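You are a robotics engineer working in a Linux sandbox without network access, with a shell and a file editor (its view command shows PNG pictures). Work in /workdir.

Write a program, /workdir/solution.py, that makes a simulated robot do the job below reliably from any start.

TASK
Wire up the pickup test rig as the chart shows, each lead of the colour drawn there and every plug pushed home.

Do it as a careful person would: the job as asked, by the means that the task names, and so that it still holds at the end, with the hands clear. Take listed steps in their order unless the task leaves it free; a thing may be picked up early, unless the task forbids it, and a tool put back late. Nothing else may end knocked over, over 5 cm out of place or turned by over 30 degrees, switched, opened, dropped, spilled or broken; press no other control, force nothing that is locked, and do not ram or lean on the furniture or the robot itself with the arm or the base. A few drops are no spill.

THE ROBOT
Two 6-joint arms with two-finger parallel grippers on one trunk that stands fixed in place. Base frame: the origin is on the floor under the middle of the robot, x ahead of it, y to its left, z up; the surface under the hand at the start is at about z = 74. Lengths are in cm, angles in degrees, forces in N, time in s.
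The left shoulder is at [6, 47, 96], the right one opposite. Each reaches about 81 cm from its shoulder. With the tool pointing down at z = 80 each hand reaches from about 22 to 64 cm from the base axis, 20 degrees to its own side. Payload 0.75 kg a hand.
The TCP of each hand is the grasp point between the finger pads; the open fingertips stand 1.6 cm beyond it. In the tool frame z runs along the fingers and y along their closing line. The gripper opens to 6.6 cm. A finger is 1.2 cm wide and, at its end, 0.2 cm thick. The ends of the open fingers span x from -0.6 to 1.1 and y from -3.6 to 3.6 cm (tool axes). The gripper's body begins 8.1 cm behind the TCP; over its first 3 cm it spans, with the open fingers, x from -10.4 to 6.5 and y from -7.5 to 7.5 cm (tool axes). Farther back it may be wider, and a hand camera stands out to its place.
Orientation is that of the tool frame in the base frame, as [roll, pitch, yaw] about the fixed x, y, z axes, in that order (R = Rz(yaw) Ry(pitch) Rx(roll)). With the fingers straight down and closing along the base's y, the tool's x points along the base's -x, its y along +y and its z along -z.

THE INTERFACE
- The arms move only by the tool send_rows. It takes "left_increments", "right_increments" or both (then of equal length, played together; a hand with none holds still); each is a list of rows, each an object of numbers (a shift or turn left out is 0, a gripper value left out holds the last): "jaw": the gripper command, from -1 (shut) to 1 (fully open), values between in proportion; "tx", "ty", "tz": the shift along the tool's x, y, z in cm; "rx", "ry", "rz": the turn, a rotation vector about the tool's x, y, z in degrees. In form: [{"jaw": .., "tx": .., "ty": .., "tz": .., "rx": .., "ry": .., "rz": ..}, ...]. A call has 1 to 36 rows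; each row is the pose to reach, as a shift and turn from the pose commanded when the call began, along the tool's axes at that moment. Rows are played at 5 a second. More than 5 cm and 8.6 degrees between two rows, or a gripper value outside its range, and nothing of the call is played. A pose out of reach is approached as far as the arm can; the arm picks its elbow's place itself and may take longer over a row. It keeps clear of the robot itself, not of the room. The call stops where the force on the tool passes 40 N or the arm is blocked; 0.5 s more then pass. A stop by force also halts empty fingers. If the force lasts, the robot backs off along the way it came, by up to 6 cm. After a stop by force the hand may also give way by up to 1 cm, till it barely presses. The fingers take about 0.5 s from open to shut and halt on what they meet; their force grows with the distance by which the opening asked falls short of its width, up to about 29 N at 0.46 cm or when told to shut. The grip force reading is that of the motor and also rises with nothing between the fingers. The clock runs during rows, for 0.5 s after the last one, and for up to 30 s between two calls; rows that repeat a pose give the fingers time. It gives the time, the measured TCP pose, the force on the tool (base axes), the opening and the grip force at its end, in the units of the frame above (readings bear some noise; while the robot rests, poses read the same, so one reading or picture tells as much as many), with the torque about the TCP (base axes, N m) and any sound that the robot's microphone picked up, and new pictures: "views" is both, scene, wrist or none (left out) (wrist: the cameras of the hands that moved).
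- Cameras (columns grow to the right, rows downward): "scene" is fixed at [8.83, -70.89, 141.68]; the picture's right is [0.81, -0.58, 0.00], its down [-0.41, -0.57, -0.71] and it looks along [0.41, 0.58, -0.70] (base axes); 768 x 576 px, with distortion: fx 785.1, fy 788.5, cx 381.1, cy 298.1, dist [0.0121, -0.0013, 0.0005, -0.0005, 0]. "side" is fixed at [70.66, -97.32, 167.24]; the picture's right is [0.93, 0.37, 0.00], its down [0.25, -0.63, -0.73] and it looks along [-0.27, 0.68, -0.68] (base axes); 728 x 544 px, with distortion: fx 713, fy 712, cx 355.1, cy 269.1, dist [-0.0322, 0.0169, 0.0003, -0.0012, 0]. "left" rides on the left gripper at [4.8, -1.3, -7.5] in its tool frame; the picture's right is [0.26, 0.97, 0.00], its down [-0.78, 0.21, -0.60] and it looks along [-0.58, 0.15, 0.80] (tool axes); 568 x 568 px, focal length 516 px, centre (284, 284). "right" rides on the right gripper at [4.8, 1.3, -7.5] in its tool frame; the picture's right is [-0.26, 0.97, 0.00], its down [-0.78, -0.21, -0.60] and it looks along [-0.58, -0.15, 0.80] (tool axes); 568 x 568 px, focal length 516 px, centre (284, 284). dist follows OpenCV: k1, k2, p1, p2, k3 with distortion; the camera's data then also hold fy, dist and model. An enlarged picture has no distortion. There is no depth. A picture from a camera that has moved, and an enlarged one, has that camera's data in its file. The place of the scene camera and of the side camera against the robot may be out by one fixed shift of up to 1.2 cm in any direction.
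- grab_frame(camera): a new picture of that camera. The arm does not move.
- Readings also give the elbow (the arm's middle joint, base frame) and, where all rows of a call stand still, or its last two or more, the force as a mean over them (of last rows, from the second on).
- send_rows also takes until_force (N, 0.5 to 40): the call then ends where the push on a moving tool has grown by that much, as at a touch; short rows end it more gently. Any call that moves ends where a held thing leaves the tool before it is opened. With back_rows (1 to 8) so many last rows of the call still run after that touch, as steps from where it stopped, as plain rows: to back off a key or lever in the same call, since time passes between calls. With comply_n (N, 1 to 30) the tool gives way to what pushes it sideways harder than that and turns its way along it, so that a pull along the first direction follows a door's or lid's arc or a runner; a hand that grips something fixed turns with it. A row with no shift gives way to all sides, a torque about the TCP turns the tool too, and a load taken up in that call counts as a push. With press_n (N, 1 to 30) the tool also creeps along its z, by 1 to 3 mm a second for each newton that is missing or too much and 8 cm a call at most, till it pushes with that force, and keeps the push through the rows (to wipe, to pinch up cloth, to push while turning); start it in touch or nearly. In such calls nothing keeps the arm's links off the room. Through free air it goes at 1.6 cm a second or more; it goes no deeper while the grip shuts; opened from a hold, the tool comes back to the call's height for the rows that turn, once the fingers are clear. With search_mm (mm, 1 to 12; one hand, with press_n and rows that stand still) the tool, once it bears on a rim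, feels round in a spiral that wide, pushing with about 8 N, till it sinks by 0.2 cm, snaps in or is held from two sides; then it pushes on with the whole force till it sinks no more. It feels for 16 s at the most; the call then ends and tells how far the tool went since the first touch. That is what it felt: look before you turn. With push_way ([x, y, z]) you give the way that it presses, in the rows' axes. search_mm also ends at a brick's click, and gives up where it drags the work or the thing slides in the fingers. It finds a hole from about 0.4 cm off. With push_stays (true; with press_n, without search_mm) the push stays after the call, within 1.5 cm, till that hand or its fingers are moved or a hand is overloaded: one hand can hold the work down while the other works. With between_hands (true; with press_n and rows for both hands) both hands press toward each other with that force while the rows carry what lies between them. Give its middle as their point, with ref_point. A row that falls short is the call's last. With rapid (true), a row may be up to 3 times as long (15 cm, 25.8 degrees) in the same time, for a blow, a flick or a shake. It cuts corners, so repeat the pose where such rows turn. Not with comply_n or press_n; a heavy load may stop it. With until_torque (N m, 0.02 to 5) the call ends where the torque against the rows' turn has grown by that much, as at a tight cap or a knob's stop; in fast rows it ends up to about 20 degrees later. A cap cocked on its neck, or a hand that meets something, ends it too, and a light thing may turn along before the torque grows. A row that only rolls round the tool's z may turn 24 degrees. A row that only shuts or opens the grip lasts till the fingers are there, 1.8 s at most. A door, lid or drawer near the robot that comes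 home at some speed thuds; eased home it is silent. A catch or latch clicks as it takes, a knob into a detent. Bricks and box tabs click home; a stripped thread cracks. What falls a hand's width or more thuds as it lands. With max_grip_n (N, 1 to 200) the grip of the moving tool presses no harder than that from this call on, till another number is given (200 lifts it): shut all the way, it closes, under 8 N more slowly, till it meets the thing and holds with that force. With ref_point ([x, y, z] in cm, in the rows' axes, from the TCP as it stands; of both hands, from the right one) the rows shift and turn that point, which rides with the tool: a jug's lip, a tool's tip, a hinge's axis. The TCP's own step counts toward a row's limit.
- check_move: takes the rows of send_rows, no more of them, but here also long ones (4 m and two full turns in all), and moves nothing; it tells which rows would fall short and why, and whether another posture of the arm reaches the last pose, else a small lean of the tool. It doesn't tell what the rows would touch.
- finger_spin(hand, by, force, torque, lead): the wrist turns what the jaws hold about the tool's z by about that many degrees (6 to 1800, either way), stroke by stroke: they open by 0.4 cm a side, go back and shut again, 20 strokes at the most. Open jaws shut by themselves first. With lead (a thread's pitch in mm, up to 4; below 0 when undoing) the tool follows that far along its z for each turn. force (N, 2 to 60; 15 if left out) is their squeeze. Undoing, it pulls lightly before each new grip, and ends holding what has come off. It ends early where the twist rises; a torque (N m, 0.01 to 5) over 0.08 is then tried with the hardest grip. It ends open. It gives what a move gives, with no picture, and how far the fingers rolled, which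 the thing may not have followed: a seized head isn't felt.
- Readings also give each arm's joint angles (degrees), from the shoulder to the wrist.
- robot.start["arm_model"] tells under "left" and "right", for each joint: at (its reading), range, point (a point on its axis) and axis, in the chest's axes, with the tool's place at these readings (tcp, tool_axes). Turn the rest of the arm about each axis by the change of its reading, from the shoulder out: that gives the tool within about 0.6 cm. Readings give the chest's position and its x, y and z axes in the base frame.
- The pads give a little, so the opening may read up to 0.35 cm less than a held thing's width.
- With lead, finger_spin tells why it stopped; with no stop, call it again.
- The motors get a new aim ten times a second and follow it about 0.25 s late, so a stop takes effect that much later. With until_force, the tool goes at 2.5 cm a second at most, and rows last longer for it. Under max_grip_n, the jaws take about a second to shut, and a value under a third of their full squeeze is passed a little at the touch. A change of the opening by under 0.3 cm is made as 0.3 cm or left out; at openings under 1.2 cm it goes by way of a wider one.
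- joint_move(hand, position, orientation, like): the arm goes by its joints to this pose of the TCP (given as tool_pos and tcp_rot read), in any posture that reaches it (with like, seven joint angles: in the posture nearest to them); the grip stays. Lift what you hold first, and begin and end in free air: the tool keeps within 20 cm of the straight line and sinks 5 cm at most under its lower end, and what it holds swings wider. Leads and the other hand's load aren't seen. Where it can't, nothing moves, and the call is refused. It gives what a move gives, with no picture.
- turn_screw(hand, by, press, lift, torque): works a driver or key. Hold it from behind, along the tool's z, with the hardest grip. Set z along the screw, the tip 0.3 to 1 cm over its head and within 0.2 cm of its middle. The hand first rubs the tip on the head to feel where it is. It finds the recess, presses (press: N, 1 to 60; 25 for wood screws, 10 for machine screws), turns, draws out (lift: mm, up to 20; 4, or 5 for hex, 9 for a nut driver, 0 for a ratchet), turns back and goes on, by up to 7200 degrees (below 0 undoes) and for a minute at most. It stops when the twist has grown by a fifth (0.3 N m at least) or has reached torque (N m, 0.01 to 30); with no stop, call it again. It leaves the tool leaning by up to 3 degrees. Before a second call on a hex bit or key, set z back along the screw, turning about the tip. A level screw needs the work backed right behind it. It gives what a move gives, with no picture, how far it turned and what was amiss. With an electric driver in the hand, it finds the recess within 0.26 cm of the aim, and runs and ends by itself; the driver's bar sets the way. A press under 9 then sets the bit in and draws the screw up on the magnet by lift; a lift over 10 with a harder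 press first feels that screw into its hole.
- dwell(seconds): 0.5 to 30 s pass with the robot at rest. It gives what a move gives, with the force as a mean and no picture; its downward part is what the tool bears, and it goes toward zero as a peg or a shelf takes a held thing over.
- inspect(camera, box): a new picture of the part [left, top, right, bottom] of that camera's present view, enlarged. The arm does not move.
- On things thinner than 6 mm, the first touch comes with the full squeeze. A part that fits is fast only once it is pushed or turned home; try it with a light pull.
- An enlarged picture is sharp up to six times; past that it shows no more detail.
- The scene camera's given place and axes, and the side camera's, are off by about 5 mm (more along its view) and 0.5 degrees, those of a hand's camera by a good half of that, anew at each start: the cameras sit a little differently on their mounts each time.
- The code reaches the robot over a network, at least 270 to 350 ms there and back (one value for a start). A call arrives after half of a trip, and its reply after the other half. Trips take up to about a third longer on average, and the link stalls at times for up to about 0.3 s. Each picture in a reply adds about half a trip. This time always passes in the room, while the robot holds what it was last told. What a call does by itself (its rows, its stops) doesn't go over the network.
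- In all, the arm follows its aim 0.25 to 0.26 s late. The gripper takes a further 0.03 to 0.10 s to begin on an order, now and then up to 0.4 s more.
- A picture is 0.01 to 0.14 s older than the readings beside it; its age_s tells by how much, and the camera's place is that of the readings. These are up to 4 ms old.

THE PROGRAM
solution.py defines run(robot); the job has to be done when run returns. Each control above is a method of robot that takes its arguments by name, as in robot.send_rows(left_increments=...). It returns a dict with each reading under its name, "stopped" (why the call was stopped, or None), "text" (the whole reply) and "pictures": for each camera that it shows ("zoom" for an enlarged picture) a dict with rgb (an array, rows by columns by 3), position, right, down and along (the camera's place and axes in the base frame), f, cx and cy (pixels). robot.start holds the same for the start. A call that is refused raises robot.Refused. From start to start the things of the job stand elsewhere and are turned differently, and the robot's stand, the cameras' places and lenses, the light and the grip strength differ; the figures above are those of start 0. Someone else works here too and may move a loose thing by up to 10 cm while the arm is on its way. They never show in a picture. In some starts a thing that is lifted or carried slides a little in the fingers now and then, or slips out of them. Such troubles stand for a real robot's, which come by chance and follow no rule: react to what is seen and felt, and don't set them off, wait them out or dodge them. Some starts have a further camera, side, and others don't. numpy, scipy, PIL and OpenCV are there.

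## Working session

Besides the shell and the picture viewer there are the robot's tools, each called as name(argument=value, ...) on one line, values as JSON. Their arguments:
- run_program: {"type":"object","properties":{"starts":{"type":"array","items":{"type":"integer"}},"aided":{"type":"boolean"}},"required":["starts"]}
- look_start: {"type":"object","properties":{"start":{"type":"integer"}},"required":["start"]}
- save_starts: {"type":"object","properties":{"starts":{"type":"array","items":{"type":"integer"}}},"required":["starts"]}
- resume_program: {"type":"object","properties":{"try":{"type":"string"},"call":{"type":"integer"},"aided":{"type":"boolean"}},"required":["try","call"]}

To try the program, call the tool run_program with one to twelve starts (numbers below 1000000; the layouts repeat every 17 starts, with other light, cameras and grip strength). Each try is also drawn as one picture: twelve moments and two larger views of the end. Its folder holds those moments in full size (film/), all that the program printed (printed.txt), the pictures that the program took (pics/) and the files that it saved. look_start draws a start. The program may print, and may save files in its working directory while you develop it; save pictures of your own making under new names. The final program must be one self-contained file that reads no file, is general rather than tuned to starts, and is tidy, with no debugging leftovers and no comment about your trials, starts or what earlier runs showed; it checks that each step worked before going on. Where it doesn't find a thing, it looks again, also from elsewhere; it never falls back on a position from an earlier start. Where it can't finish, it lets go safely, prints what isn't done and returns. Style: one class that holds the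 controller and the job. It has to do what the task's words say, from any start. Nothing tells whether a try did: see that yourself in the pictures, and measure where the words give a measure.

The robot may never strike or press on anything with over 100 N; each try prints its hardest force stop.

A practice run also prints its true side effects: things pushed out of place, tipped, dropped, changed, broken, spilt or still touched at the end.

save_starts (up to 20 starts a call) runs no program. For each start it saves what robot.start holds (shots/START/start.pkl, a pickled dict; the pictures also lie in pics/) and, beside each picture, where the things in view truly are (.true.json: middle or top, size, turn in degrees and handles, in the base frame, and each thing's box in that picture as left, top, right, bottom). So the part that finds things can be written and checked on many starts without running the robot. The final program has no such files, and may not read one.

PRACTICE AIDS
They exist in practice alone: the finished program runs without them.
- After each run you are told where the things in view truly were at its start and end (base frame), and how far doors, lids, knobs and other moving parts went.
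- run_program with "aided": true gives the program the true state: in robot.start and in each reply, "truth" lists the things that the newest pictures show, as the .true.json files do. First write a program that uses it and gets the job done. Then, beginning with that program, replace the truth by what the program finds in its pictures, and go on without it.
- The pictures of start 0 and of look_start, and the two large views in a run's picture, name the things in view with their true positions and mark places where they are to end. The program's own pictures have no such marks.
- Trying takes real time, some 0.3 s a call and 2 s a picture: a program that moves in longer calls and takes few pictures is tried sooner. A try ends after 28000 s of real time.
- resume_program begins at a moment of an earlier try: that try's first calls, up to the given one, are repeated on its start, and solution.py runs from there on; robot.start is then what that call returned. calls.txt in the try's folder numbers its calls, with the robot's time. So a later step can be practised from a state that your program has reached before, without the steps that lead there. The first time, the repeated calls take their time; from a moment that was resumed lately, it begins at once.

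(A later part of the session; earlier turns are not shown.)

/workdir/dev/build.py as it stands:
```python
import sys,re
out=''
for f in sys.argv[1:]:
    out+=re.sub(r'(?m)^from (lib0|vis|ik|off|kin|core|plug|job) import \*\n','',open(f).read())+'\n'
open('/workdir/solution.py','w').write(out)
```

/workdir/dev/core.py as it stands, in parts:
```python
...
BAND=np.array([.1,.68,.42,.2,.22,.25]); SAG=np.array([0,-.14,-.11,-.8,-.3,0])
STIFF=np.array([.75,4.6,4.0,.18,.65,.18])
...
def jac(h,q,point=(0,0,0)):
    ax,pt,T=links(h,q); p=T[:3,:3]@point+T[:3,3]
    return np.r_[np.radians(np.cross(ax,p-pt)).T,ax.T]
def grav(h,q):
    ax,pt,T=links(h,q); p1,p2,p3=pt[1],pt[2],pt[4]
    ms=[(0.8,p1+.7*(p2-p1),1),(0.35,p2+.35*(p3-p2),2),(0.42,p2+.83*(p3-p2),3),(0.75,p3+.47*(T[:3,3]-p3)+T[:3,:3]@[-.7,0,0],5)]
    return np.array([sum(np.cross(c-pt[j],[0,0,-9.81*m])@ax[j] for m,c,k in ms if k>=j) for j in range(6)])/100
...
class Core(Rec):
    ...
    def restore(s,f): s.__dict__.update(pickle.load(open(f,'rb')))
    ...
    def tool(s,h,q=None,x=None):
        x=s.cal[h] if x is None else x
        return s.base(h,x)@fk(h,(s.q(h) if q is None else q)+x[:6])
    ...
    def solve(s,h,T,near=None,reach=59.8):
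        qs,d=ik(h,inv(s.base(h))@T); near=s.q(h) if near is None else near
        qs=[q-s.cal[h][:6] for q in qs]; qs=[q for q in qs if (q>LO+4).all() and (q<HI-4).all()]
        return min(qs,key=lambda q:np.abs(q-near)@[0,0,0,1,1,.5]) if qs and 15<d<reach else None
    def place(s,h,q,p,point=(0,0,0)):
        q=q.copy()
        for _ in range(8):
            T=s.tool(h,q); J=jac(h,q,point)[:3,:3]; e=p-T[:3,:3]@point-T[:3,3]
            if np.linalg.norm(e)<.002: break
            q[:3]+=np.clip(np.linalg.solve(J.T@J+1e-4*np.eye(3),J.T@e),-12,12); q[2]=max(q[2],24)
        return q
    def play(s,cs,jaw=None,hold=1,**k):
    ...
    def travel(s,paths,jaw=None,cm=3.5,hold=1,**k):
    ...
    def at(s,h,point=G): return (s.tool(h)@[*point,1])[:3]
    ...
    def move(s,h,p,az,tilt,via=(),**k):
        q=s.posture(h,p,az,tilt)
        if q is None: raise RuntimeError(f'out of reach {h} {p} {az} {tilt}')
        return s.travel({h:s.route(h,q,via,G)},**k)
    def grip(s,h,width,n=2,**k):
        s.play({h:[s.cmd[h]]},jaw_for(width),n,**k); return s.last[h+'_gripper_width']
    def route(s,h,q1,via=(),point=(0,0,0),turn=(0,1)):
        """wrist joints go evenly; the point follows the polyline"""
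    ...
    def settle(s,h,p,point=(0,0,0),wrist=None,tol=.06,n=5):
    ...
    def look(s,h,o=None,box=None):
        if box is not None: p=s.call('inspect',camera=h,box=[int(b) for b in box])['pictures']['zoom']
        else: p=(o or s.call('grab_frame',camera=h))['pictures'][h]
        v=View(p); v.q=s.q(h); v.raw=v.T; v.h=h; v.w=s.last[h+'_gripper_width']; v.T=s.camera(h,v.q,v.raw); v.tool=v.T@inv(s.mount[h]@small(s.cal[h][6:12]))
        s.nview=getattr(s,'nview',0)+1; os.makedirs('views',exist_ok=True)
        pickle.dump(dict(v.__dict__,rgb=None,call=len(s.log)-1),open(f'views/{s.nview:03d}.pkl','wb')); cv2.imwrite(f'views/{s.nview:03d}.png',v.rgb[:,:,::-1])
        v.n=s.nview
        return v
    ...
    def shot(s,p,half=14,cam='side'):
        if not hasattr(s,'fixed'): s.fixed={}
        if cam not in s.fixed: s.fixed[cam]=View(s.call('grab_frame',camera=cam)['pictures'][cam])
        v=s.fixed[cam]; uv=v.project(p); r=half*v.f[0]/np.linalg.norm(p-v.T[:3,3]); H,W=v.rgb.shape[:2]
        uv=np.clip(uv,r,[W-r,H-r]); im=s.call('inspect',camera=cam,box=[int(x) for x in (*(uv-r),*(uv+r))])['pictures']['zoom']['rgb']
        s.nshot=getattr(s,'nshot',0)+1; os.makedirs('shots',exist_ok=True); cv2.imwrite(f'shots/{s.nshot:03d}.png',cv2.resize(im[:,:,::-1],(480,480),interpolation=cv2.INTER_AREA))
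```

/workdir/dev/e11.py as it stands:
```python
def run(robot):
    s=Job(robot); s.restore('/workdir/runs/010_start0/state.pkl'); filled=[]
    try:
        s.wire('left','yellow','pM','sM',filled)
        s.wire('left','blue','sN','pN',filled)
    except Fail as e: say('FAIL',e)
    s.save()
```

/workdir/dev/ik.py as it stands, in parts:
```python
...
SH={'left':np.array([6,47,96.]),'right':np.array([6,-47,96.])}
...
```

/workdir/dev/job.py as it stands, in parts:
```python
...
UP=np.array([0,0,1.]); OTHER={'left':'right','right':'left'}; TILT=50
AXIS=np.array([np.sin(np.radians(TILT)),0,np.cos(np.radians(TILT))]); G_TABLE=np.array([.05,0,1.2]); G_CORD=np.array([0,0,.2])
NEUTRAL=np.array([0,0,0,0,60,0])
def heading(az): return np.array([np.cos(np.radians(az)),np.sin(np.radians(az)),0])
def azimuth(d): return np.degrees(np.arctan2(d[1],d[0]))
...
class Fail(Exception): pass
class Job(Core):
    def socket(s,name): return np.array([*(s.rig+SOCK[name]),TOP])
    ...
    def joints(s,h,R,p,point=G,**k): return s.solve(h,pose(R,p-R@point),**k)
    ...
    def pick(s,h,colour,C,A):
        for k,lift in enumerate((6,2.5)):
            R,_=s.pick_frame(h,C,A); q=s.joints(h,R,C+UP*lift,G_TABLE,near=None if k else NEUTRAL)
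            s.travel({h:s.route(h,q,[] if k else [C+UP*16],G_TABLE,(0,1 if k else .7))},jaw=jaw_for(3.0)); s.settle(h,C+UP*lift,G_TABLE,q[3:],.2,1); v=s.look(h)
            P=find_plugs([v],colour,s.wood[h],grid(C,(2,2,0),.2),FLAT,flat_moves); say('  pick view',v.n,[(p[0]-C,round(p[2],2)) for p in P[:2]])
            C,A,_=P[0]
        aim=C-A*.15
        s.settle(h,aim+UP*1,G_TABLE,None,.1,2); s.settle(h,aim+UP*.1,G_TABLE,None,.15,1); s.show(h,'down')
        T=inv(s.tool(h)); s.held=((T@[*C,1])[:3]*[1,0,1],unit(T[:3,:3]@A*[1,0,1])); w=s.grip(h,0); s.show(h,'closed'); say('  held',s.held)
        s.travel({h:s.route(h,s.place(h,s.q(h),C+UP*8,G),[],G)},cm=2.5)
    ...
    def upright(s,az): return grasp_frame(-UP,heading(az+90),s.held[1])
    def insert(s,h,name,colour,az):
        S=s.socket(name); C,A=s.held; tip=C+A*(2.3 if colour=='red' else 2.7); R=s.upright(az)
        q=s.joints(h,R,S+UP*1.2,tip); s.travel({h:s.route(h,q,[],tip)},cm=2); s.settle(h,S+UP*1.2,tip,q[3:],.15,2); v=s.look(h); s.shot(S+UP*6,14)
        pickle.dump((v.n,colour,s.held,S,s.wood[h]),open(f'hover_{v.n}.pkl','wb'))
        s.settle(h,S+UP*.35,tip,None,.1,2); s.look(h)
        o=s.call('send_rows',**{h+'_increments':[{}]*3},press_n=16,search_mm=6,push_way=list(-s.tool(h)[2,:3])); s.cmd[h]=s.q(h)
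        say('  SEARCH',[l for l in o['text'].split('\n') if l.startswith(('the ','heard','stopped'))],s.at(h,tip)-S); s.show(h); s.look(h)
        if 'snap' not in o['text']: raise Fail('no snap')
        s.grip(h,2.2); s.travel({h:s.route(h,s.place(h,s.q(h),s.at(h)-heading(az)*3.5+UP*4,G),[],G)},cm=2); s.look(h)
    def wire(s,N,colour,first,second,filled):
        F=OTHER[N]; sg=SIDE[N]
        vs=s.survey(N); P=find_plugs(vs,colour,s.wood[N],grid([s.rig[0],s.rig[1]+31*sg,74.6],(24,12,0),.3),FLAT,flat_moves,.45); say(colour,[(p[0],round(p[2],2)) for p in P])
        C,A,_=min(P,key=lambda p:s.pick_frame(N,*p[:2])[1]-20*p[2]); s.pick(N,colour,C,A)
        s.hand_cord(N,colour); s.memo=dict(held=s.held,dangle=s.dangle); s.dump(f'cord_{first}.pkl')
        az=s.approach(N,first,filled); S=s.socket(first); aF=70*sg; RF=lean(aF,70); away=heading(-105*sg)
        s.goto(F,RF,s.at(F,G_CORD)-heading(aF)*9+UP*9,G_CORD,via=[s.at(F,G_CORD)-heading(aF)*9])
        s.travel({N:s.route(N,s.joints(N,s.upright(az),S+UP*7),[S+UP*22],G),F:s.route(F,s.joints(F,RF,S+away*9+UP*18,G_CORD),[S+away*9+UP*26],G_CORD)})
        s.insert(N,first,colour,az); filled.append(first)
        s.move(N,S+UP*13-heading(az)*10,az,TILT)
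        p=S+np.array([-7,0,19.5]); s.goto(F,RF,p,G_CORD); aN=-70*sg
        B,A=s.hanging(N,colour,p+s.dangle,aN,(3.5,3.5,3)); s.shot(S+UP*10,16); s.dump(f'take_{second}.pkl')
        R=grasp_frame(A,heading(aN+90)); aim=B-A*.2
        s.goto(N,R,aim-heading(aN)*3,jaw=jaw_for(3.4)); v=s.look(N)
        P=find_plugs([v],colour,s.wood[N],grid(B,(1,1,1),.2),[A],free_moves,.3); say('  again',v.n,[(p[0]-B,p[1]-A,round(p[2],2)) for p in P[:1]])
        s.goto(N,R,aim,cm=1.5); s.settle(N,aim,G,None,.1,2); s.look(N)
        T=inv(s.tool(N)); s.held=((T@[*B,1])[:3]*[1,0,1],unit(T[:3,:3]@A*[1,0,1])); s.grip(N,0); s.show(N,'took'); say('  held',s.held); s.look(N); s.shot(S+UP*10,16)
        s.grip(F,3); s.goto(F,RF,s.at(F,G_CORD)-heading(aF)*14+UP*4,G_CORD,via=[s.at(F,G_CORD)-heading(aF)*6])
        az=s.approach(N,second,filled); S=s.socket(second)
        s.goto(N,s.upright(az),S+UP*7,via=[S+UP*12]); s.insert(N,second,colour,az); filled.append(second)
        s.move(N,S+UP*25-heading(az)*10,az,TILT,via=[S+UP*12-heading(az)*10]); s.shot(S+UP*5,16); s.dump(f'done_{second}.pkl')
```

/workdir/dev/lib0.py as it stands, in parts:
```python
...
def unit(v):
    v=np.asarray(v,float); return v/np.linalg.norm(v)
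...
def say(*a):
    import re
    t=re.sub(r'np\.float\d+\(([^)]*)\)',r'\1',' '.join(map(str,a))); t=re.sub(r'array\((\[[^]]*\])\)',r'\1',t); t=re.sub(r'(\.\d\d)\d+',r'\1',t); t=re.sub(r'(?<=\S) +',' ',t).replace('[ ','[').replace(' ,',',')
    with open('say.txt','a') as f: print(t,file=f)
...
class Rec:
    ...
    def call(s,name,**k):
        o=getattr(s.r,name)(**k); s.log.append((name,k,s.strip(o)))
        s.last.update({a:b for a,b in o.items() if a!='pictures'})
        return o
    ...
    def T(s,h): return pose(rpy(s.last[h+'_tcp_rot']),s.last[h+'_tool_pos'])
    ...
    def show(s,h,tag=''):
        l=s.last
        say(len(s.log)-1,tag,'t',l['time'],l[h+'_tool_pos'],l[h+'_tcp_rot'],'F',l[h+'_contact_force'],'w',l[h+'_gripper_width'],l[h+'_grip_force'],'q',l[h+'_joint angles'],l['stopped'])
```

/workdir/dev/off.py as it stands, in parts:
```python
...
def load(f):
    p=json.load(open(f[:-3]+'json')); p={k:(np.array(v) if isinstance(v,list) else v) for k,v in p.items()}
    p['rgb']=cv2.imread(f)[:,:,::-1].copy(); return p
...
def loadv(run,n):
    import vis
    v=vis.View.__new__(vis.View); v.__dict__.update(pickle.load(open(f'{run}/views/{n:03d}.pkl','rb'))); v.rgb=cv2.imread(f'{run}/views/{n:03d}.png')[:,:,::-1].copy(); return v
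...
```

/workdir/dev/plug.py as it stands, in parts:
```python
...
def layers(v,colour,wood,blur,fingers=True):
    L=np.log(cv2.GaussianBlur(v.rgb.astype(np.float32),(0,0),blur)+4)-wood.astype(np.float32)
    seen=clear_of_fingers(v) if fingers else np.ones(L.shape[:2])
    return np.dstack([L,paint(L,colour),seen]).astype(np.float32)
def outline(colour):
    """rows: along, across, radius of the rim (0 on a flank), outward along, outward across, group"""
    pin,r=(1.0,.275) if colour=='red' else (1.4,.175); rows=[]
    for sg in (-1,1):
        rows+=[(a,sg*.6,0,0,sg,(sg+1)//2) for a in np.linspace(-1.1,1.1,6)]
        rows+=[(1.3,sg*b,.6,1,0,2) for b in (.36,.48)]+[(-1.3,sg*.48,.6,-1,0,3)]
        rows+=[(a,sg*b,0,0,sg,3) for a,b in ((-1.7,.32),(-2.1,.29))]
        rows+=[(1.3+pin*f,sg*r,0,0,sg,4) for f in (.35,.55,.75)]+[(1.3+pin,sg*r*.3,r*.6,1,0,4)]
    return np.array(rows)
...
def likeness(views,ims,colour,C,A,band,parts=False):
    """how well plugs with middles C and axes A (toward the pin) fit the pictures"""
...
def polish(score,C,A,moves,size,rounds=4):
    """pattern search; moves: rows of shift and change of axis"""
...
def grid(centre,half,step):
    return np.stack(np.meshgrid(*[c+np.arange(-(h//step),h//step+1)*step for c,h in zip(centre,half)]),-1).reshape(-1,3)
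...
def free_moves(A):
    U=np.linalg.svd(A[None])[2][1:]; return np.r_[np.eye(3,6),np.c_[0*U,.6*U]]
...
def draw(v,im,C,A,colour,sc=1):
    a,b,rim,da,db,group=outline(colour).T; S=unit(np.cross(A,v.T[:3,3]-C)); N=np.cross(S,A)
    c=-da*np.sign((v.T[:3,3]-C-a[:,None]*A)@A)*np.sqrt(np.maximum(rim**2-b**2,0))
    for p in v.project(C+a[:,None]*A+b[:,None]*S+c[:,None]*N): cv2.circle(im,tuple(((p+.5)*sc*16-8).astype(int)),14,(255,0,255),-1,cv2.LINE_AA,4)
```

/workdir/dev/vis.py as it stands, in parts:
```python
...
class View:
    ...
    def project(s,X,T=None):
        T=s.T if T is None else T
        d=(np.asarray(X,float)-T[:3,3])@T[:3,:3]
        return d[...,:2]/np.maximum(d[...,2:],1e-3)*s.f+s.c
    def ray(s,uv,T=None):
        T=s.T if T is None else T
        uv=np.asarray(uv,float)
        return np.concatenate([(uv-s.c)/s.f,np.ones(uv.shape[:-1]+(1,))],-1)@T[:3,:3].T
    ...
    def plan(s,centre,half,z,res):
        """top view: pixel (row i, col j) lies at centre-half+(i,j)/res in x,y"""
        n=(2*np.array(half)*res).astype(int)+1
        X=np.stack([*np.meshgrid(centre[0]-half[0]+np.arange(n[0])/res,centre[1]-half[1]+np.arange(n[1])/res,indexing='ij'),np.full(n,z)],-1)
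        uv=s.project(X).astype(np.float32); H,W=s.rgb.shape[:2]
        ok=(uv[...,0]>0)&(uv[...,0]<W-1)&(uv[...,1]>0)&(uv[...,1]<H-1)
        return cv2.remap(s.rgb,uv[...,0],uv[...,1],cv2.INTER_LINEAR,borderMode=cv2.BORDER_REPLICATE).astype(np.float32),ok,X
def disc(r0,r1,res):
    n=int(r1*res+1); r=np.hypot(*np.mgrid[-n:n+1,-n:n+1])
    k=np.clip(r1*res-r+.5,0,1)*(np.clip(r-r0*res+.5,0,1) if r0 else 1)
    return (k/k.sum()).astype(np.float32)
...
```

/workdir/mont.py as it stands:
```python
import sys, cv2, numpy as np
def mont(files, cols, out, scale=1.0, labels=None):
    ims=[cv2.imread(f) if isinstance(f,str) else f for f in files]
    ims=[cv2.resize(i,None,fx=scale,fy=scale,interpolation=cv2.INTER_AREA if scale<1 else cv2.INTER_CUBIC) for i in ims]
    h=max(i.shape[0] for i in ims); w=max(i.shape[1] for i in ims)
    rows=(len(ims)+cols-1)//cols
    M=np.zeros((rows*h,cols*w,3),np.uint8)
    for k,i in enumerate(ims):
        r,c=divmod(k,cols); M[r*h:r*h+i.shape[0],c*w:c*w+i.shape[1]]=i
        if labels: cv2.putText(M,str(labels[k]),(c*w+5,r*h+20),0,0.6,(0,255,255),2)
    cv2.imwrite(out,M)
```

View /workdir/view/a.png

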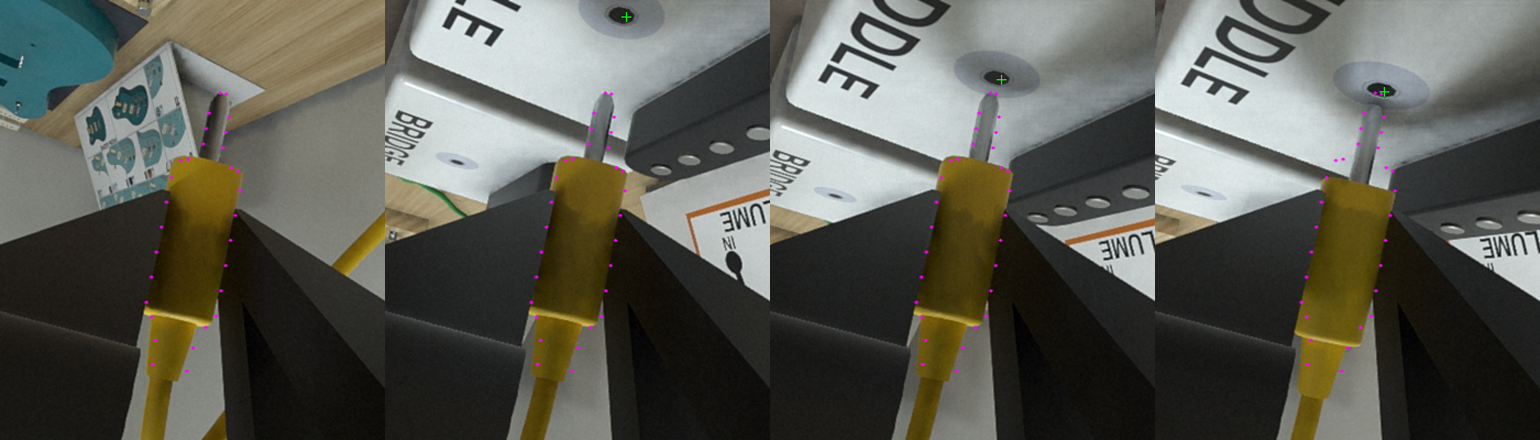

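```bash
cd /workdir/dev; cat >> plug.py <<'E'
def held_plug(v,colour,wood,C,A,slide=1.0):
    """middle and axis, in the tool's axes, of the plug between the fingers"""
    R,p=v.tool[:3,:3],v.tool[:3,3]; N=np.cross(A,[0,1,0])
    fit=lambda im,band:lambda Cs,As:likeness([v],[im],colour,Cs@R.T+p,As@R.T,band)*np.exp(-.02*((Cs-C)@N/.3)**2-.02*(Cs[:,1]/.15)**2-.02*((As-A)@N/.12)**2)
    Cs=C+grid((0,0,0),(slide,.21,.61),.1)@np.array([A,[0,1,0],N]); coarse=fit(layers(v,colour,wood,2.5,False),.1)
    C1,A1,_=polish(coarse,Cs[coarse(Cs,np.tile(A,(len(Cs),1))).argmax()],A,free_moves(A),.1,2)
    return polish(fit(layers(v,colour,wood,1,False),.035),C1,A1,free_moves(A),.04,4)
def hole_pixel(v,S,wide=.5):
    im,ok,X=v.plan(S,(1.6,1.6),S[2],40); g=np.log(im.mean(2)+4); F=lambda k:cv2.filter2D(g,-1,k)
    sc=(F(disc(.36,.6,40))-F(disc(0,.2,40)))*ok*(np.linalg.norm((X-S)@v.T[:3,:2],axis=-1)<wide)
    i,j=np.unravel_index(sc.argmax(),sc.shape); return v.project(X[i,j]),sc[i,j]
E
python3 - <<'E'
from off import *
from plug import *
run='/workdir/runs/012_start0'; n,col,held,S,wood=pickle.load(open(glob.glob(run+'/hover*')[0],'rb')); out=[]; print(held)
for k in (6,n,n+1,n+2):
    v=loadv(run,k); im=v.rgb.copy(); t=time.time(); C,A,q=held_plug(v,col,wood,*held); uv,sc=hole_pixel(v,S)
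    print(C,A,C+2.7*A,round(q,2),round(time.time()-t,2),uv-v.project(S),sc)
    draw(v,im,(v.tool@[*C,1])[:3],v.tool[:3,:3]@A,col); cv2.drawMarker(im,tuple(uv.round().astype(int)),(0,255,0),0,9); out.append(im[:400,200:420,::-1])
mont(out,4,'/workdir/view/a.png',1.7)
E
```

```text
(array([ 0.191, -0.   ,  1.356]), array([0.764, 0.   , 0.645]))
[0.123 0.03  1.617] [ 0.813 -0.009  0.582] [2.319 0.006 3.187] 0.61 0.34 [-44.271   7.501] 0.0
[0.161 0.    1.508] [0.744 0.018 0.668] [2.17  0.048 3.311] 0.6 0.19 [-4.007 -1.065] 1.1836023
[ 0.182 -0.005  1.491] [ 0.82  -0.006  0.572] [ 2.397 -0.021  3.035] 0.6 0.21 [-4.008 -1.044] 1.0025451
[-0.118 -0.005  1.294] [0.819 0.006 0.574] [2.092 0.011 2.845] 0.59 0.34 [-3.718 -1.693] 1.1609294
```

View /workdir/view/a.png

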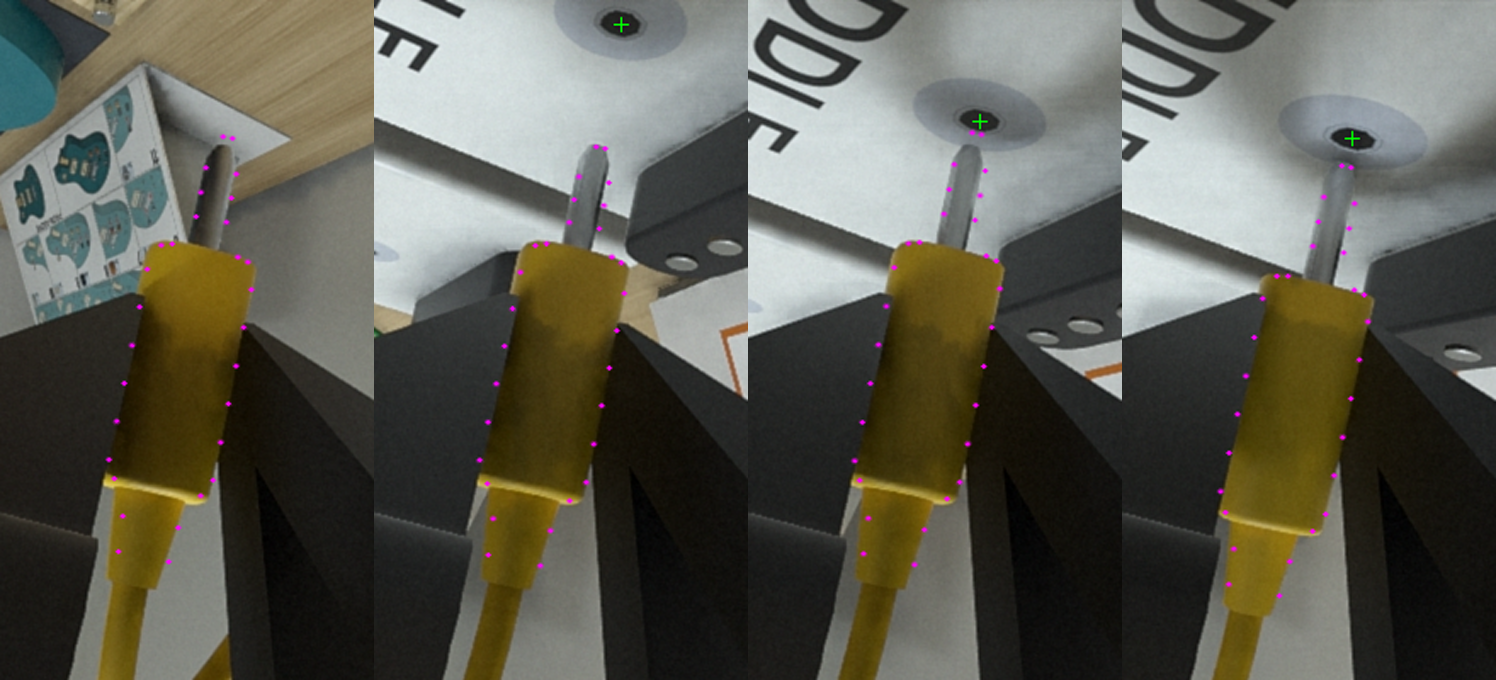

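```bash
cd /workdir/dev; python3 - <<'E'
s=open('plug.py').read()
a=s.index('def held_plug'); b=s.index('def hole_pixel')
s=s[:a]+'''def held_plug(v,colour,wood,C,A,slide=1.0):
    """middle, in the tool's axes, of the plug between the fingers"""
    R,p=v.tool[:3,:3],v.tool[:3,3]; M=np.array([A,[0,1,0]])
    fit=lambda im,band:lambda Cs,As:likeness([v],[im],colour,Cs@R.T+p,As@R.T,band)
    Cs=C+grid((0,0,0),(slide,.21,0),.07)[:,:2]@M; C=Cs[fit(layers(v,colour,wood,2,False),.08)(Cs,np.tile(A,(len(Cs),1))).argmax()]
    return polish(fit(layers(v,colour,wood,1,False),.04),C,A,np.c_[M,0*M],.04,3)
'''+s[b:]
s=s.replace("""        rows+=[(a,sg*.6,0,0,sg,(sg+1)//2) for a in np.linspace(-1.1,1.1,6)]
        rows+=[(1.3,sg*b,.6,1,0,2) for b in (.36,.48)]+[(-1.3,sg*.48,.6,-1,0,3)]""","""        rows+=[(a,sg*.63,0,0,sg,(sg+1)//2) for a in np.linspace(-1.1,1.1,6)]
        rows+=[(1.3,sg*b,.66,1,0,2) for b in (.36,.48)]+[(-1.3,sg*.48,.66,-1,0,3)]""").replace("((-1.7,.32),(-2.1,.29))","((-1.7,.34),(-2.1,.29))")
open('plug.py','w').write(s)
s=open('job.py').read()
a=s.index('    def insert('); b=s.index('    def wire(')
s=s[:a]+'''    def creep(s,h,p,point,tol=.04,n=8,gain=1.0):
        """small steps by the three big joints, which stick when they turn back"""
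        slack=np.zeros(3); log=[]
        for k in range(n):
            q=s.q(h); e=p-s.at(h,point); log.append(e)
            if np.linalg.norm(e)<tol: break
            J=jac(h,q,point)[:3,:3]; dq=np.linalg.solve(J.T@J+2e-3*np.eye(3),J.T@e); c=s.cmd[h].copy()
            want=np.abs(dq)*np.linalg.norm(J,axis=0)>tol*.55; back=want&(np.sign(dq)!=s.way[h][:3])
            c[:3]+=want*(gain*dq+np.sign(dq)*(back*1.4*BAND[:3]+slack*~back)); s.way[h][:3][want]=np.sign(dq)[want]
            dc=c-s.cmd[h]; s.play({h:[c]},hold=1); moved=s.q(h)-q
            slack=.25*BAND[:3]*(want&(moved[:3]*np.sign(dq)<.015)); say('    creep e',e,'dq',dq,'dc',dc[:3],'moved',moved)
        return p-s.at(h,point)
    def insert(s,h,name,colour,az):
        S=s.socket(name); C,A=s.held; pin=1.0 if colour=='red' else 1.4; tip=C+A*(1.3+pin); R=s.upright(az); back=-heading(azimuth(S-SH[h]))
        q=s.joints(h,R,S+UP*1.3+back*.6,tip); s.travel({h:s.route(h,q,[S+UP*3+back*1.5],tip)},cm=2); s.settle(h,S+UP*1.2+back*.5,tip,q[3:],.25,2); v=s.look(h); s.shot(S+UP*6,14)
        C,A,sc=held_plug(v,colour,s.wood[h],C,A); say('  in hand',v.n,C-s.held[0],sc); s.held=C,A; tip=C+A*(1.3+pin)
        uv,sc=hole_pixel(v,S); o,d=v.T[:3,3],unit(v.ray(uv)); S1=o+d*((S-o)@d); say('  hole',S1-S,sc); S=S1
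        for attempt in range(3):
            s.creep(h,S+UP*.5+back*.15,tip,.2,2); e=s.creep(h,S+UP*.2,tip); s.look(h)
            for z in (-.1,-.4):
                e=s.creep(h,S+UP*z,tip,n=1); say('  probe',z,e,s.last[h+'_contact_force'])
                if e[2]<-.15: break
            s.look(h); P=s.at(h,tip)
            if P[2]<S[2]-.22: break
            S=o+d*(P[2]-o[2])/d[2]; say('  contact; hole now',S-S1); s.settle(h,S+UP*.8+back*.4,tip,None,.3,1)
        else: raise Fail('no entry')
        q=s.q(h); rest=s.cmd[h]-q; seat=s.place(h,q,P*[1,1,0]+UP*(S[2]-pin),tip); give=(jac(h,seat,tip)[:3].T@-UP)*np.degrees(1)/100/STIFF; say('  give per N',give*10)
        c0=s.cmd[h].copy()
        for f in (0,6,12,18,24):
            c=seat+rest+give*f; o=s.play({h:[(s.cmd[h]+c)/2,c]},hold=1); say('  push',f,s.at(h,tip)-S,s.last[h+'_contact_force'],s.q(h)-seat)
            if 'snap' in o['text'] or o['cut']: break
        s.look(h)
        if 'snap' not in o['text']: raise Fail('no snap')
        s.way[h][:3]=0; s.travel({h:[s.q(h)+1e-9]}) if 0 else s.play({h:[s.q(h)+SAG*grav(h,q)]}); s.show(h,'eased'); s.look(h)
        s.grip(h,2.2); s.travel({h:s.route(h,s.place(h,s.q(h),s.at(h)-heading(az)*3.5+UP*4,G),[],G)},cm=2); s.look(h)
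'''+s[b:]
s=s.replace("s.settle(h,aim+UP*.1,G_TABLE,None,.15,1)","s.settle(h,aim-UP*.2,G_TABLE,None,.15,1)").replace("G_TABLE=np.array([.05,0,1.2])","G_TABLE=np.array([.05,0,1.15])")
open('job.py','w').write(s)
E
python3 build.py lib0.py ik.py vis.py plug.py core.py job.py e11.py
cat > /workdir/log.sh <<'E'
#!/bin/bash
d=$(ls -d /workdir/runs/$1* | head -1); cut -c1-${3:-220} $d/say.txt | sed -n "${2:-1,\$}p"; tail -4 $d/printed.txt
E
chmod +x /workdir/log.sh
```

```text
(no output)
```

resume_program(try="runs/010_start0", call=25)

```text
start 0: the program ran to its end; ended at 205 s after 68 calls; force stops 0; side effects: tr middle lead b is still touched; tr middle lead is still touched; picture: runs/013_start0/film.png
truly, at the start (base frame, cm): blue lead middle [56.1, 25.7, 74.3]; blue plug middle [57.3, 16.3, 74.6], turned 131.0 degrees; blue plug middle [53.3, 16.6, 74.6], turned 42.0 degrees; yellow lead middle [49.8, 27.4, 74.3]; yellow plug middle [48.3, 18.0, 74.6], turned 95.0 degrees; yellow plug middle [44.5, 19.4, 74.6], turned 102.0 degrees; red lead middle [38.0, 26.2, 74.3]; red plug middle [38.4, 16.9, 74.6], turned 130.0 degrees; red plug middle [34.5, 17.6, 74.6], turned 126.0 degrees; black lead middle [24.3, 25.5, 74.3]; black plug middle [26.7, 16.2, 74.6], turned 141.0 degrees; black plug middle [22.7, 16.1, 74.6], turned 122.0 degrees; green lead middle [58.6, -40.0, 74.3]; green plug middle [54.9, -31.2, 74.6], turned 82.0 degrees; green plug middle [51.7, -33.5, 74.6], turned 170.0 degrees; black lead middle [44.2, -41.9, 74.3]
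truly, at the end (base frame, cm): blue lead middle [56.1, 25.7, 74.3]; blue plug middle [57.3, 16.3, 74.6], turned 131.0 degrees; blue plug middle [53.3, 16.6, 74.6], turned 46.0 degrees; yellow lead middle [52.8, -10.0, 92.7]; yellow plug middle [49.5, -15.3, 88.3], turned 130.0 degrees; yellow plug middle [50.5, -4.9, 82.7], turned 106.0 degrees; red lead middle [38.0, 26.2, 74.3]; red plug middle [38.4, 16.9, 74.6], turned 130.0 degrees; red plug middle [34.5, 17.6, 74.6], turned 126.0 degrees; black lead middle [24.3, 25.5, 74.3]; black plug middle [26.7, 16.2, 74.6], turned 141.0 degrees; black plug middle [22.7, 16.1, 74.6], turned 122.0 degrees; green lead middle [58.6, -40.0, 74.3]; green plug middle [54.9, -31.2, 74.6], turned 82.0 degrees; green plug middle [51.7, -33.5, 74.6], turned 170.0 degrees; black lead middle [44.2, -41.9, 74.3]
```

```bash
cd /workdir; ./log.sh 013 '8,$'
```

```text
11 down t 116.5 [45.59, 20.28, 76.21] [177.8, -43.9, -128.2] F [-8.2, 3.1, 4.8] w 2.96 0.1 q [18.5, 53.7, 0.0, 74.1, 41.1, 76.9, 50.6] None
12 closed t 118.3 [45.63, 20.27, 76.18] [177.8, -44.1, -128.1] F [-8.2, 1.9, 4.1] w 1.09 29.0 q [18.5, 53.8, 0.0, 74.0, 41.2, 76.9, 50.6] None
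  held ([0.23, -0., 1.07], [0.76, -0., 0.65])
14 up t 125.9 [33.96, 3.97, 121.04] [-174.8, 50.5, 114.1] F [-3.3, 4.4, -4.0] w 1.09 29.4 q [50.5, 3.5, 0.0, 70.8, 19.9, 58.8, -20.8] None
  hanging [7, 8] [([3.51, -4.35, 2.27], [0.01, 0.08, -1. ], 0.68)]
  settle [0.1]
20 cord t 143.2 [37.64, -2.11, 105.5] [-174.7, 69.9, -104.7] F [-4.0, -4.0, 0.4] w 0.23 29.2 q [47.4, 7.6, 0.0, 107.2, 98.6, 21.0, -109.2] None
dump cord_pM.pkl after call 23
  approach pM (29.01, -74.73, 2, [41.23, 60.06, 54.54, 55.88, 32.15, -70.02])
  settle [0.12]
  in hand 10 [0.02 -0.02 0.01] 0.59
  hole [-0.07 -0.03 -0. ] 1.27
    creep e [0.13 -0.4 -0.7 ] dq [0.18 1.57 -1.68] dc [0.18 1.57 -1.68] moved [0.03 1.54 -1.47 0.8 -0.17 -0.79]
    creep e [0.02 -0.18 -0.32] dq [0.1 0.68 -0.7 ] dc [0.1 0.68 -0.7 ] moved [0.11 0.67 -0.76 0.08 -0.06 -0.01]
    creep e [-0.03 0.03 -0.07] dq [-0.01 0.01 0.08] dc [0. 0. 0.67] moved [0.02 0.02 -0.04 -0.1 -0.17 -0.01]
    creep e [-0.09 0.04 -0.07] dq [0.02 -0.08 0.23] dc [0.02 -1.03 0.34] moved [0.01 -0.01 0.26 0.11 0.01 0. ]
    creep e [0.02 -0.02 0.09] dq [-0. -0.07 -0.01] dc [0. -0.24 0. ] moved [0.01 -0. 0.03 0.01 -0.03 0.03]
    creep e [0.03 -0.01 0.1 ] dq [-0.01 -0.07 -0.02] dc [0. -0.24 0. ] moved [-0. -0.05 0.07 -0.31 0.21 0.4 ]
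    creep e [0.12 -0.08 0.16] dq [-0.02 0.05 -0.31] dc [0. 1. -0.9] moved [0.01 -0.01 -0.03 0.51 -0.09 -0.53]
    creep e [0.1 0.02 0.05] dq [-0.07 0.02 -0.11] dc [-0.21 0.19 -0.11] moved [-0.02 0.03 -0.07 0.32 -0. -0.56]
    creep e [0.06 0.07 -0.01] dq [-0.08 -0.01 0.04] dc [-0.08 0. 0.62] moved [0.01 -0. -0.02 -0.71 -0.11 0.78]
    creep e [-0. -0.03 -0.24] dq [0.02 0.33 -0.24] dc [0. 0.33 -0.82] moved [-0.05 0.02 -0.38 0.4 0.31 -0.5 ]
  probe -0.1 [-0.05 0.12 -0.51] [-5.5, 4.3, 1.9]
  contact; hole now [-0.29 0.6 0.41]
  settle [1.43, 0.72]
    creep e [0.25 -0.42 0.38] dq [0.13 0.37 -1.17] dc [0.27 1.32 -1.75] moved [-0. -0.02 -1.38 -0.62 0.36 0.85]
    creep e [-0.14 -0.05 -0.51] dq [0.11 0.53 -0.18] dc [0.13 0.7 -0.18] moved [0.2 0.22 -0.03 -0.05 -0.39 -0.27]
    creep e [0.01 -0.05 -0.6 ] dq [0.03 0.82 -0.54] dc [0.03 0.82 -0.54] moved [-0.01 0.67 -0.07 0.69 -0.04 -0.67]
    creep e [0.13 -0.06 0.06] dq [-0.03 0.15 -0.34] dc [-0.17 0.15 -0.34] moved [0. 0.2 -0.51 -0.11 0.09 0.17]
    creep e [0.02 0.06 -0.04] dq [-0.05 -0.01 0.06] dc [-0.07 0. 0.65] moved [-0.06 0.15 -0.07 -0.7 0.45 0.59]
    creep e [0.12 -0.11 0.24] dq [0.01 -0.01 -0.32] dc [0. 0. -0.91] moved [-0.04 0.07 -0.08 0.31 -0.09 -0.19]
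    creep e [0.05 -0.08 0.21] dq [0.02 -0.1 -0.13] dc [0.16 -1.05 -0.13] moved [-0.01 -0.01 -0.42 0.38 -0.02 -0.42]
    creep e [-0.12 0.12 -0.15] dq [-0.01 -0.11 0.39] dc [0. -0.28 0.98] moved [-0.02 -0.03 0.24 -0. -0.08 0.02]
    creep e [-0.09 0.02 -0.03] dq [0.03 -0.11 0.22] dc [0.03 -0.11 0.22] moved [-0. -0.05 0.08 0.01 0.02 -0.01]
    creep e [-0.06 0.01 -0.03] dq [0.03 -0.05 0.12] dc [0.06 -0.05 0.12] moved [0. -0. 0.19 -0. -0.04 0.11]
    creep e [-0. -0.06 -0.2 ] dq [0.04 0.32 -0.27] dc [0.04 1.27 -0.85] moved [0.11 -0.02 -0.2 -0.18 -0.2 0.3 ]
  probe -0.1 [-0.05 0.08 -0.36] [-6.5, 6.0, 2.6]
  contact; hole now [-0.49 0.99 0.67]
  settle [1.22, 0.16]
    creep e [0.1 -0.15 -0.44] dq [0.04 0.84 -0.8 ] dc [0. 1.8 -1.39] moved [-0.01 -0.02 -0. 0.41 -0.12 -0.58]
    creep e [0.04 -0.09 -0.53] dq [0.04 0.82 -0.63] dc [0. 0.99 -0.73] moved [0.01 0.79 -0.61 0.42 -0.2 -0.27]
    creep e [0.03 -0.07 -0.4 ] dq [0.03 0.62 -0.48] dc [0.17 0.62 -0.48] moved [0. 0.53 -0.86 -1.03 0.22 1.07]
    creep e [-0.12 -0.04 -0.21] dq [0.09 0.18 0. ] dc [0.12 0.18 0. ] moved [-0. 0.33 -0.01 0.12 -0.04 -0.26]
    creep e [-0.07 -0.08 0.15] dq [0.09 -0.16 0.06] dc [0.12 -1.11 0.65] moved [0.1 -0.01 -0.1 0.29 0.03 -0.21]
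    creep e [0. 0.08 0.02] dq [-0.05 -0.13 0.19] dc [-0.19 -0.3 0.3 ] moved [-0. 0.04 0.07 0.09 -0.02 -0.23]
    creep e [0.02 0.06 0.1 ] dq [-0.05 -0.18 0.16] dc [-0.07 -0.35 0.16] moved [0. -0.04 0.06 -0.19 0.12 0.33]
    creep e [0.08 0.02 0.13] dq [-0.06 -0.1 -0.02] dc [-0.08 -0.1 0. ] moved [-0.05 -0.05 -0. -0.21 0.21 0.27]
    creep e [0.1 -0.04 0.13] dq [-0.03 0.02 -0.21] dc [-0.03 0. -0.8 ] moved [-0.01 -0.03 -0.13 -0.09 -0.03 0.31]
    creep e [0.03 -0.02 -0.28] dq [-0.01 0.41 -0.3 ] dc [0. 1.36 -0.3 ] moved [0.01 -0.03 -0.25 -0.02 -0.21 -0.31]
  probe -0.1 [-0.15 0.08 -0.52] [-5.2, 3.8, 1.3]
  contact; hole now [-0.79 1.61 1.09]
  settle [1.47, 0.17]
FAIL no entry
```

```bash
cd /workdir/dev; cat > e12.py <<'E'
def run(robot):
    s=Job(robot); s.restore('/workdir/runs/010_start0/state.pkl'); h='left'; tip=G+2.7*AXIS
    S=s.socket('pM'); s.move(h,S+UP*12,-75,50,via=[S+UP*25+[-10,20,0]],jaw=-1); s.move(h,S+UP*8,-75,50)
    def step(tag,dq,hold=1):
        q=s.q(h); p=s.at(h,tip); s.play({h:[s.cmd[h]+np.r_[dq,0,0,0]]},hold=hold); say(tag,s.q(h)-q,s.at(h,tip)-p,s.cmd[h]-s.q(h))
    for k in range(4): step('zero',[0,0,0])
    q=s.q(h); s.call('dwell',seconds=3); say('dwell',s.q(h)-q)
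    for k in range(8): step('down',[0,.2,-.2])
    for k in range(2): step('zero',[0,0,0])
    for k in range(10): step('up',[0,-.2,.2])
    for k in range(2): step('zero',[0,0,0],5)
    for k in range(6): step('q1',[.1,0,0])
    for k in range(6): step('-q1',[-.1,0,0])
E
python3 build.py lib0.py ik.py vis.py plug.py core.py job.py e12.py
```

```text
(no output)
```

resume_program(try="runs/010_start0", call=25)

```text
start 0: the program ran to its end; ended at 153 s after 41 calls; force stops 0; side effects: none; picture: runs/014_start0/film.png
truly, at the start (base frame, cm): blue lead middle [56.1, 25.7, 74.3]; blue plug middle [57.3, 16.3, 74.6], turned 131.0 degrees; blue plug middle [53.3, 16.6, 74.6], turned 42.0 degrees; yellow lead middle [49.8, 27.4, 74.3]; yellow plug middle [48.3, 18.0, 74.6], turned 95.0 degrees; yellow plug middle [44.5, 19.4, 74.6], turned 102.0 degrees; red lead middle [38.0, 26.2, 74.3]; red plug middle [38.4, 16.9, 74.6], turned 130.0 degrees; red plug middle [34.5, 17.6, 74.6], turned 126.0 degrees; black lead middle [24.3, 25.5, 74.3]; black plug middle [26.7, 16.2, 74.6], turned 141.0 degrees; black plug middle [22.7, 16.1, 74.6], turned 122.0 degrees; green lead middle [58.6, -40.0, 74.3]; green plug middle [54.9, -31.2, 74.6], turned 82.0 degrees; green plug middle [51.7, -33.5, 74.6], turned 170.0 degrees; black lead middle [44.2, -41.9, 74.3]
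truly, at the end (base frame, cm): blue lead middle [56.1, 25.7, 74.3]; blue plug middle [57.3, 16.3, 74.6], turned 131.0 degrees; blue plug middle [53.3, 16.6, 74.6], turned 42.0 degrees; yellow lead middle [49.8, 27.4, 74.3]; black lead middle [24.3, 25.5, 74.3]; green lead middle [58.6, -40.0, 74.3]; green plug middle [54.9, -31.2, 74.6], turned 82.0 degrees; green plug middle [51.7, -33.5, 74.6], turned 170.0 degrees; black lead middle [44.2, -41.9, 74.3]; black plug middle [43.9, -32.4, 74.6], turned 61.0 degrees; black plug middle [40.1, -33.3, 74.6], turned 149.0 degrees; black lead middle [32.7, -37.2, 74.3]; black plug middle [29.3, -28.3, 74.6], turned 147.0 degrees; black plug middle [26.0, -30.5, 74.6], turned 152.0 degrees; wiring chart middle [71.4, -3.0, 87.3], turned -85.0 degrees; thumb wheel middle [43.0, -58.0, 76.6], turned -90.0 degrees
```

```bash
cd /workdir; ./log.sh 014
```

```text
zero [-0.01 -0.02 0.09 0.02 -0. 0. ] [-0.02 0.03 -0.04] [-0.19 -0.69 0.38 0.69 -0.52 -0.71]
zero [-0.01 0.05 -0. -0.02 0.02 -0. ] [0. 0.02 -0.06] [-0.17 -0.74 0.38 0.71 -0.54 -0.71]
zero [0.01 0.06 0.03 0.02 -0.07 0.01] [-0. 0. -0.07] [-0.18 -0.79 0.35 0.68 -0.46 -0.72]
zero [0. -0.01 0.07 -0.02 -0.01 -0. ] [-0.02 0.02 -0.04] [-0.19 -0.78 0.28 0.7 -0.45 -0.71]
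dwell [-0.04 0.05 0.1 0.06 0. -0.03]
down [0.01 0.17 -0.04 -0.09 0.01 0.1 ] [-0.02 0.02 -0.18] [-0.16 -0.8 0.02 0.72 -0.46 -0.78]
down [-0. 0.09 -0.01 0.07 -0.02 -0.09] [-0.01 0. -0.09] [-0.16 -0.69 -0.17 0.65 -0.45 -0.69]
down [-0.01 0.07 -0.03 0.13 -0. -0.2 ] [-0. -0.01 -0.05] [-0.15 -0.57 -0.34 0.52 -0.45 -0.48]
down [0.01 0.31 0.02 -0.01 -0.08 0.01] [-0.03 0.05 -0.38] [-0.16 -0.68 -0.55 0.52 -0.37 -0.49]
down [-0.01 0.03 -0.03 0. 0. -0. ] [0.01 -0. -0.01] [-0.15 -0.51 -0.72 0.52 -0.37 -0.49]
down [-0. 0.4 -0.27 0.03 -0.03 -0.09] [0.04 -0.02 -0.28] [-0.15 -0.71 -0.65 0.49 -0.34 -0.4 ]
down [-0.01 0.03 -0.03 0.07 -0.01 -0.11] [0.01 -0.01 0. ] [-0.14 -0.53 -0.82 0.42 -0.33 -0.29]
down [-0.02 0.04 -0.07 0.1 -0. -0.1 ] [0.02 -0.02 0.01] [-0.13 -0.37 -0.95 0.32 -0.33 -0.2 ]
zero [0.01 0.01 0.01 0. -0.06 -0. ] [0.01 -0. -0.01] [-0.13 -0.38 -0.96 0.32 -0.27 -0.19]
zero [-0.02 -0. -0.03 0.01 0.01 -0. ] [0.03 0.01 0.02] [-0.11 -0.38 -0.94 0.31 -0.27 -0.19]
up [-0. 0.06 -0.09 -0. 0.02 0.01] [0.02 -0.02 -0.01] [-0.11 -0.64 -0.64 0.31 -0.29 -0.2 ]
up [-0.01 -0. -0. -0. 0. -0. ] [0.01 0.01 -0. ] [-0.1 -0.84 -0.44 0.32 -0.29 -0.19]
up [-0. -0. 0.08 0. -0.02 -0.02] [-0.01 0.02 -0.05] [-0.09 -1.03 -0.32 0.31 -0.27 -0.18]
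up [-0.01 0.02 0.1 0. -0.01 0.01] [-0.03 0.04 -0.1 ] [-0.09 -1.26 -0.22 0.31 -0.26 -0.18]
up [-0.01 -0. 0.03 -0.11 -0.02 0.32] [0. 0.03 -0.03] [-0.08 -1.45 -0.05 0.41 -0.24 -0.5 ]
up [0.01 -0.03 0.01 -0.11 0.01 0.1 ] [-0. 0.01 0. ] [-0.09 -1.63 0.14 0.52 -0.25 -0.6 ]
up [0. -0.01 0.1 0.02 0.02 -0.03] [-0.04 0.03 -0.06] [-0.09 -1.82 0.24 0.51 -0.27 -0.58]
up [-0.01 -0.05 0.19 -0.01 0.01 0.01] [-0.05 0.06 -0.08] [-0.08 -1.96 0.25 0.52 -0.28 -0.59]
up [-0.01 -0.01 -0.01 -0.12 0.09 0.19] [-0.02 0.02 -0.01] [-0.08 -2.16 0.46 0.64 -0.37 -0.78]
up [-0.01 -0.08 0.4 0.03 -0.05 -0.17] [-0.09 0.11 -0.19] [-0.07 -2.28 0.26 0.61 -0.32 -0.6 ]
zero [-0.01 -0.03 0.01 -0. 0.01 0. ] [0. 0. 0.03] [-0.06 -2.25 0.25 0.61 -0.34 -0.61]
zero [0. -0.09 0.09 0. -0.01 -0. ] [-0.01 0.01 0.04] [-0.06 -2.17 0.16 0.61 -0.33 -0.61]
q1 [-0.01 -0.01 0.01 0.01 0.04 -0.01] [-0.01 0.01 -0. ] [0.04 -2.16 0.15 0.6 -0.37 -0.6 ]
q1 [0.04 -0.07 0.11 -0.01 -0.12 0.01] [-0.02 -0.01 0.01] [0.1 -2.1 0.05 0.61 -0.25 -0.61]
q1 [0.03 -0.05 0.07 0. -0.09 0. ] [-0.01 -0.01 0.02] [0.17 -2.05 -0.03 0.6 -0.17 -0.61]
q1 [0.03 0.01 0.2 0.79 -0.02 -1.11] [-0.12 -0.09 -0.04] [0.24 -2.06 -0.23 -0.19 -0.14 0.5 ]
q1 [0.11 -0.07 0.1 0.02 0. 0.1 ] [-0.13 -0.08 0.02] [0.23 -1.99 -0.32 -0.21 -0.15 0.4 ]
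q1 [0.17 -0.02 0.02 -0.02 -0.08 -0. ] [-0.13 -0.13 0.02] [0.17 -1.96 -0.34 -0.19 -0.07 0.4 ]
-q1 [0.01 -0.03 0.07 0.01 -0.02 -0.01] [-0.02 0.01 -0.02] [0.06 -1.94 -0.42 -0.19 -0.05 0.41]
-q1 [-0.01 -0.04 0.03 -0.01 0.01 0. ] [-0. 0.01 0.02] [-0.03 -1.9 -0.45 -0.19 -0.06 0.41]
-q1 [-0.09 -0.03 0.01 -0.02 -0.01 0.18] [0.08 0.07 0.02] [-0.05 -1.87 -0.46 -0.16 -0.05 0.23]
-q1 [-0.07 -0.01 -0.01 -0.08 0.04 0.02] [0.07 0.07 0.01] [-0.07 -1.86 -0.45 -0.08 -0.09 0.21]
-q1 [-0.09 -0.01 -0.02 0. 0.06 0.01] [0.07 0.07 0.02] [-0.08 -1.85 -0.43 -0.08 -0.15 0.2 ]
-q1 [-0.06 -0.05 0.01 -0. 0. -0.13] [0.07 0.05 0.05] [-0.12 -1.8 -0.45 -0.07 -0.15 0.33]
```

```bash
cd /workdir/dev; cat > e12.py <<'E'
def run(robot):
    s=Job(robot); s.restore('/workdir/runs/010_start0/state.pkl'); h='left'; tip=G+2.7*AXIS
    for name,az in (('pM',-75),('sN',-35),('aP',-85),('bat',-20)):
        S=s.socket(name)+UP*3; s.move(h,S+UP*10,az,50,via=[S+UP*20],jaw=-1); s.move(h,S+UP*5,az,50)
        q=s.place(h,s.q(h),S,tip); q1=s.place(h,q,S+UP*1.2,tip); way=np.sign(q-q1)[:3]; way[0]=1
        off=s.cmd[h]-s.q(h); off[:3]=(SAG*grav(h,q))[:3]+s.bias[h][:3]+way*BAND[:3]
        q2=q1.copy(); q2[:3]-=way*[.9,2.4,2.2]; say(name,q,q-q1,(s.tool(h,q2)@[*tip,1])[:3]-S)
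        for k in range(8):
            c=lambda f,a,b:a+(b-a)*f+off
            rows=[c(0,q1,q1),c(1,q1,q2),c(1,q1,q2),c(.35,q2,q1),c(.7,q2,q1),c(1,q2,q1),c(.33,q1,q),c(.66,q1,q),c(1,q1,q)]
            s.play({h:rows},hold=1); e=S-s.at(h,tip); say('  ',k,e,s.q(h)-q)
            if k>=3: off[:3]+=.8*np.linalg.solve(jac(h,q,tip)[:3,:3],e)
        s.way[h][:3]=way
E
python3 build.py lib0.py ik.py vis.py plug.py core.py job.py e12.py
```

```text
(no output)
```

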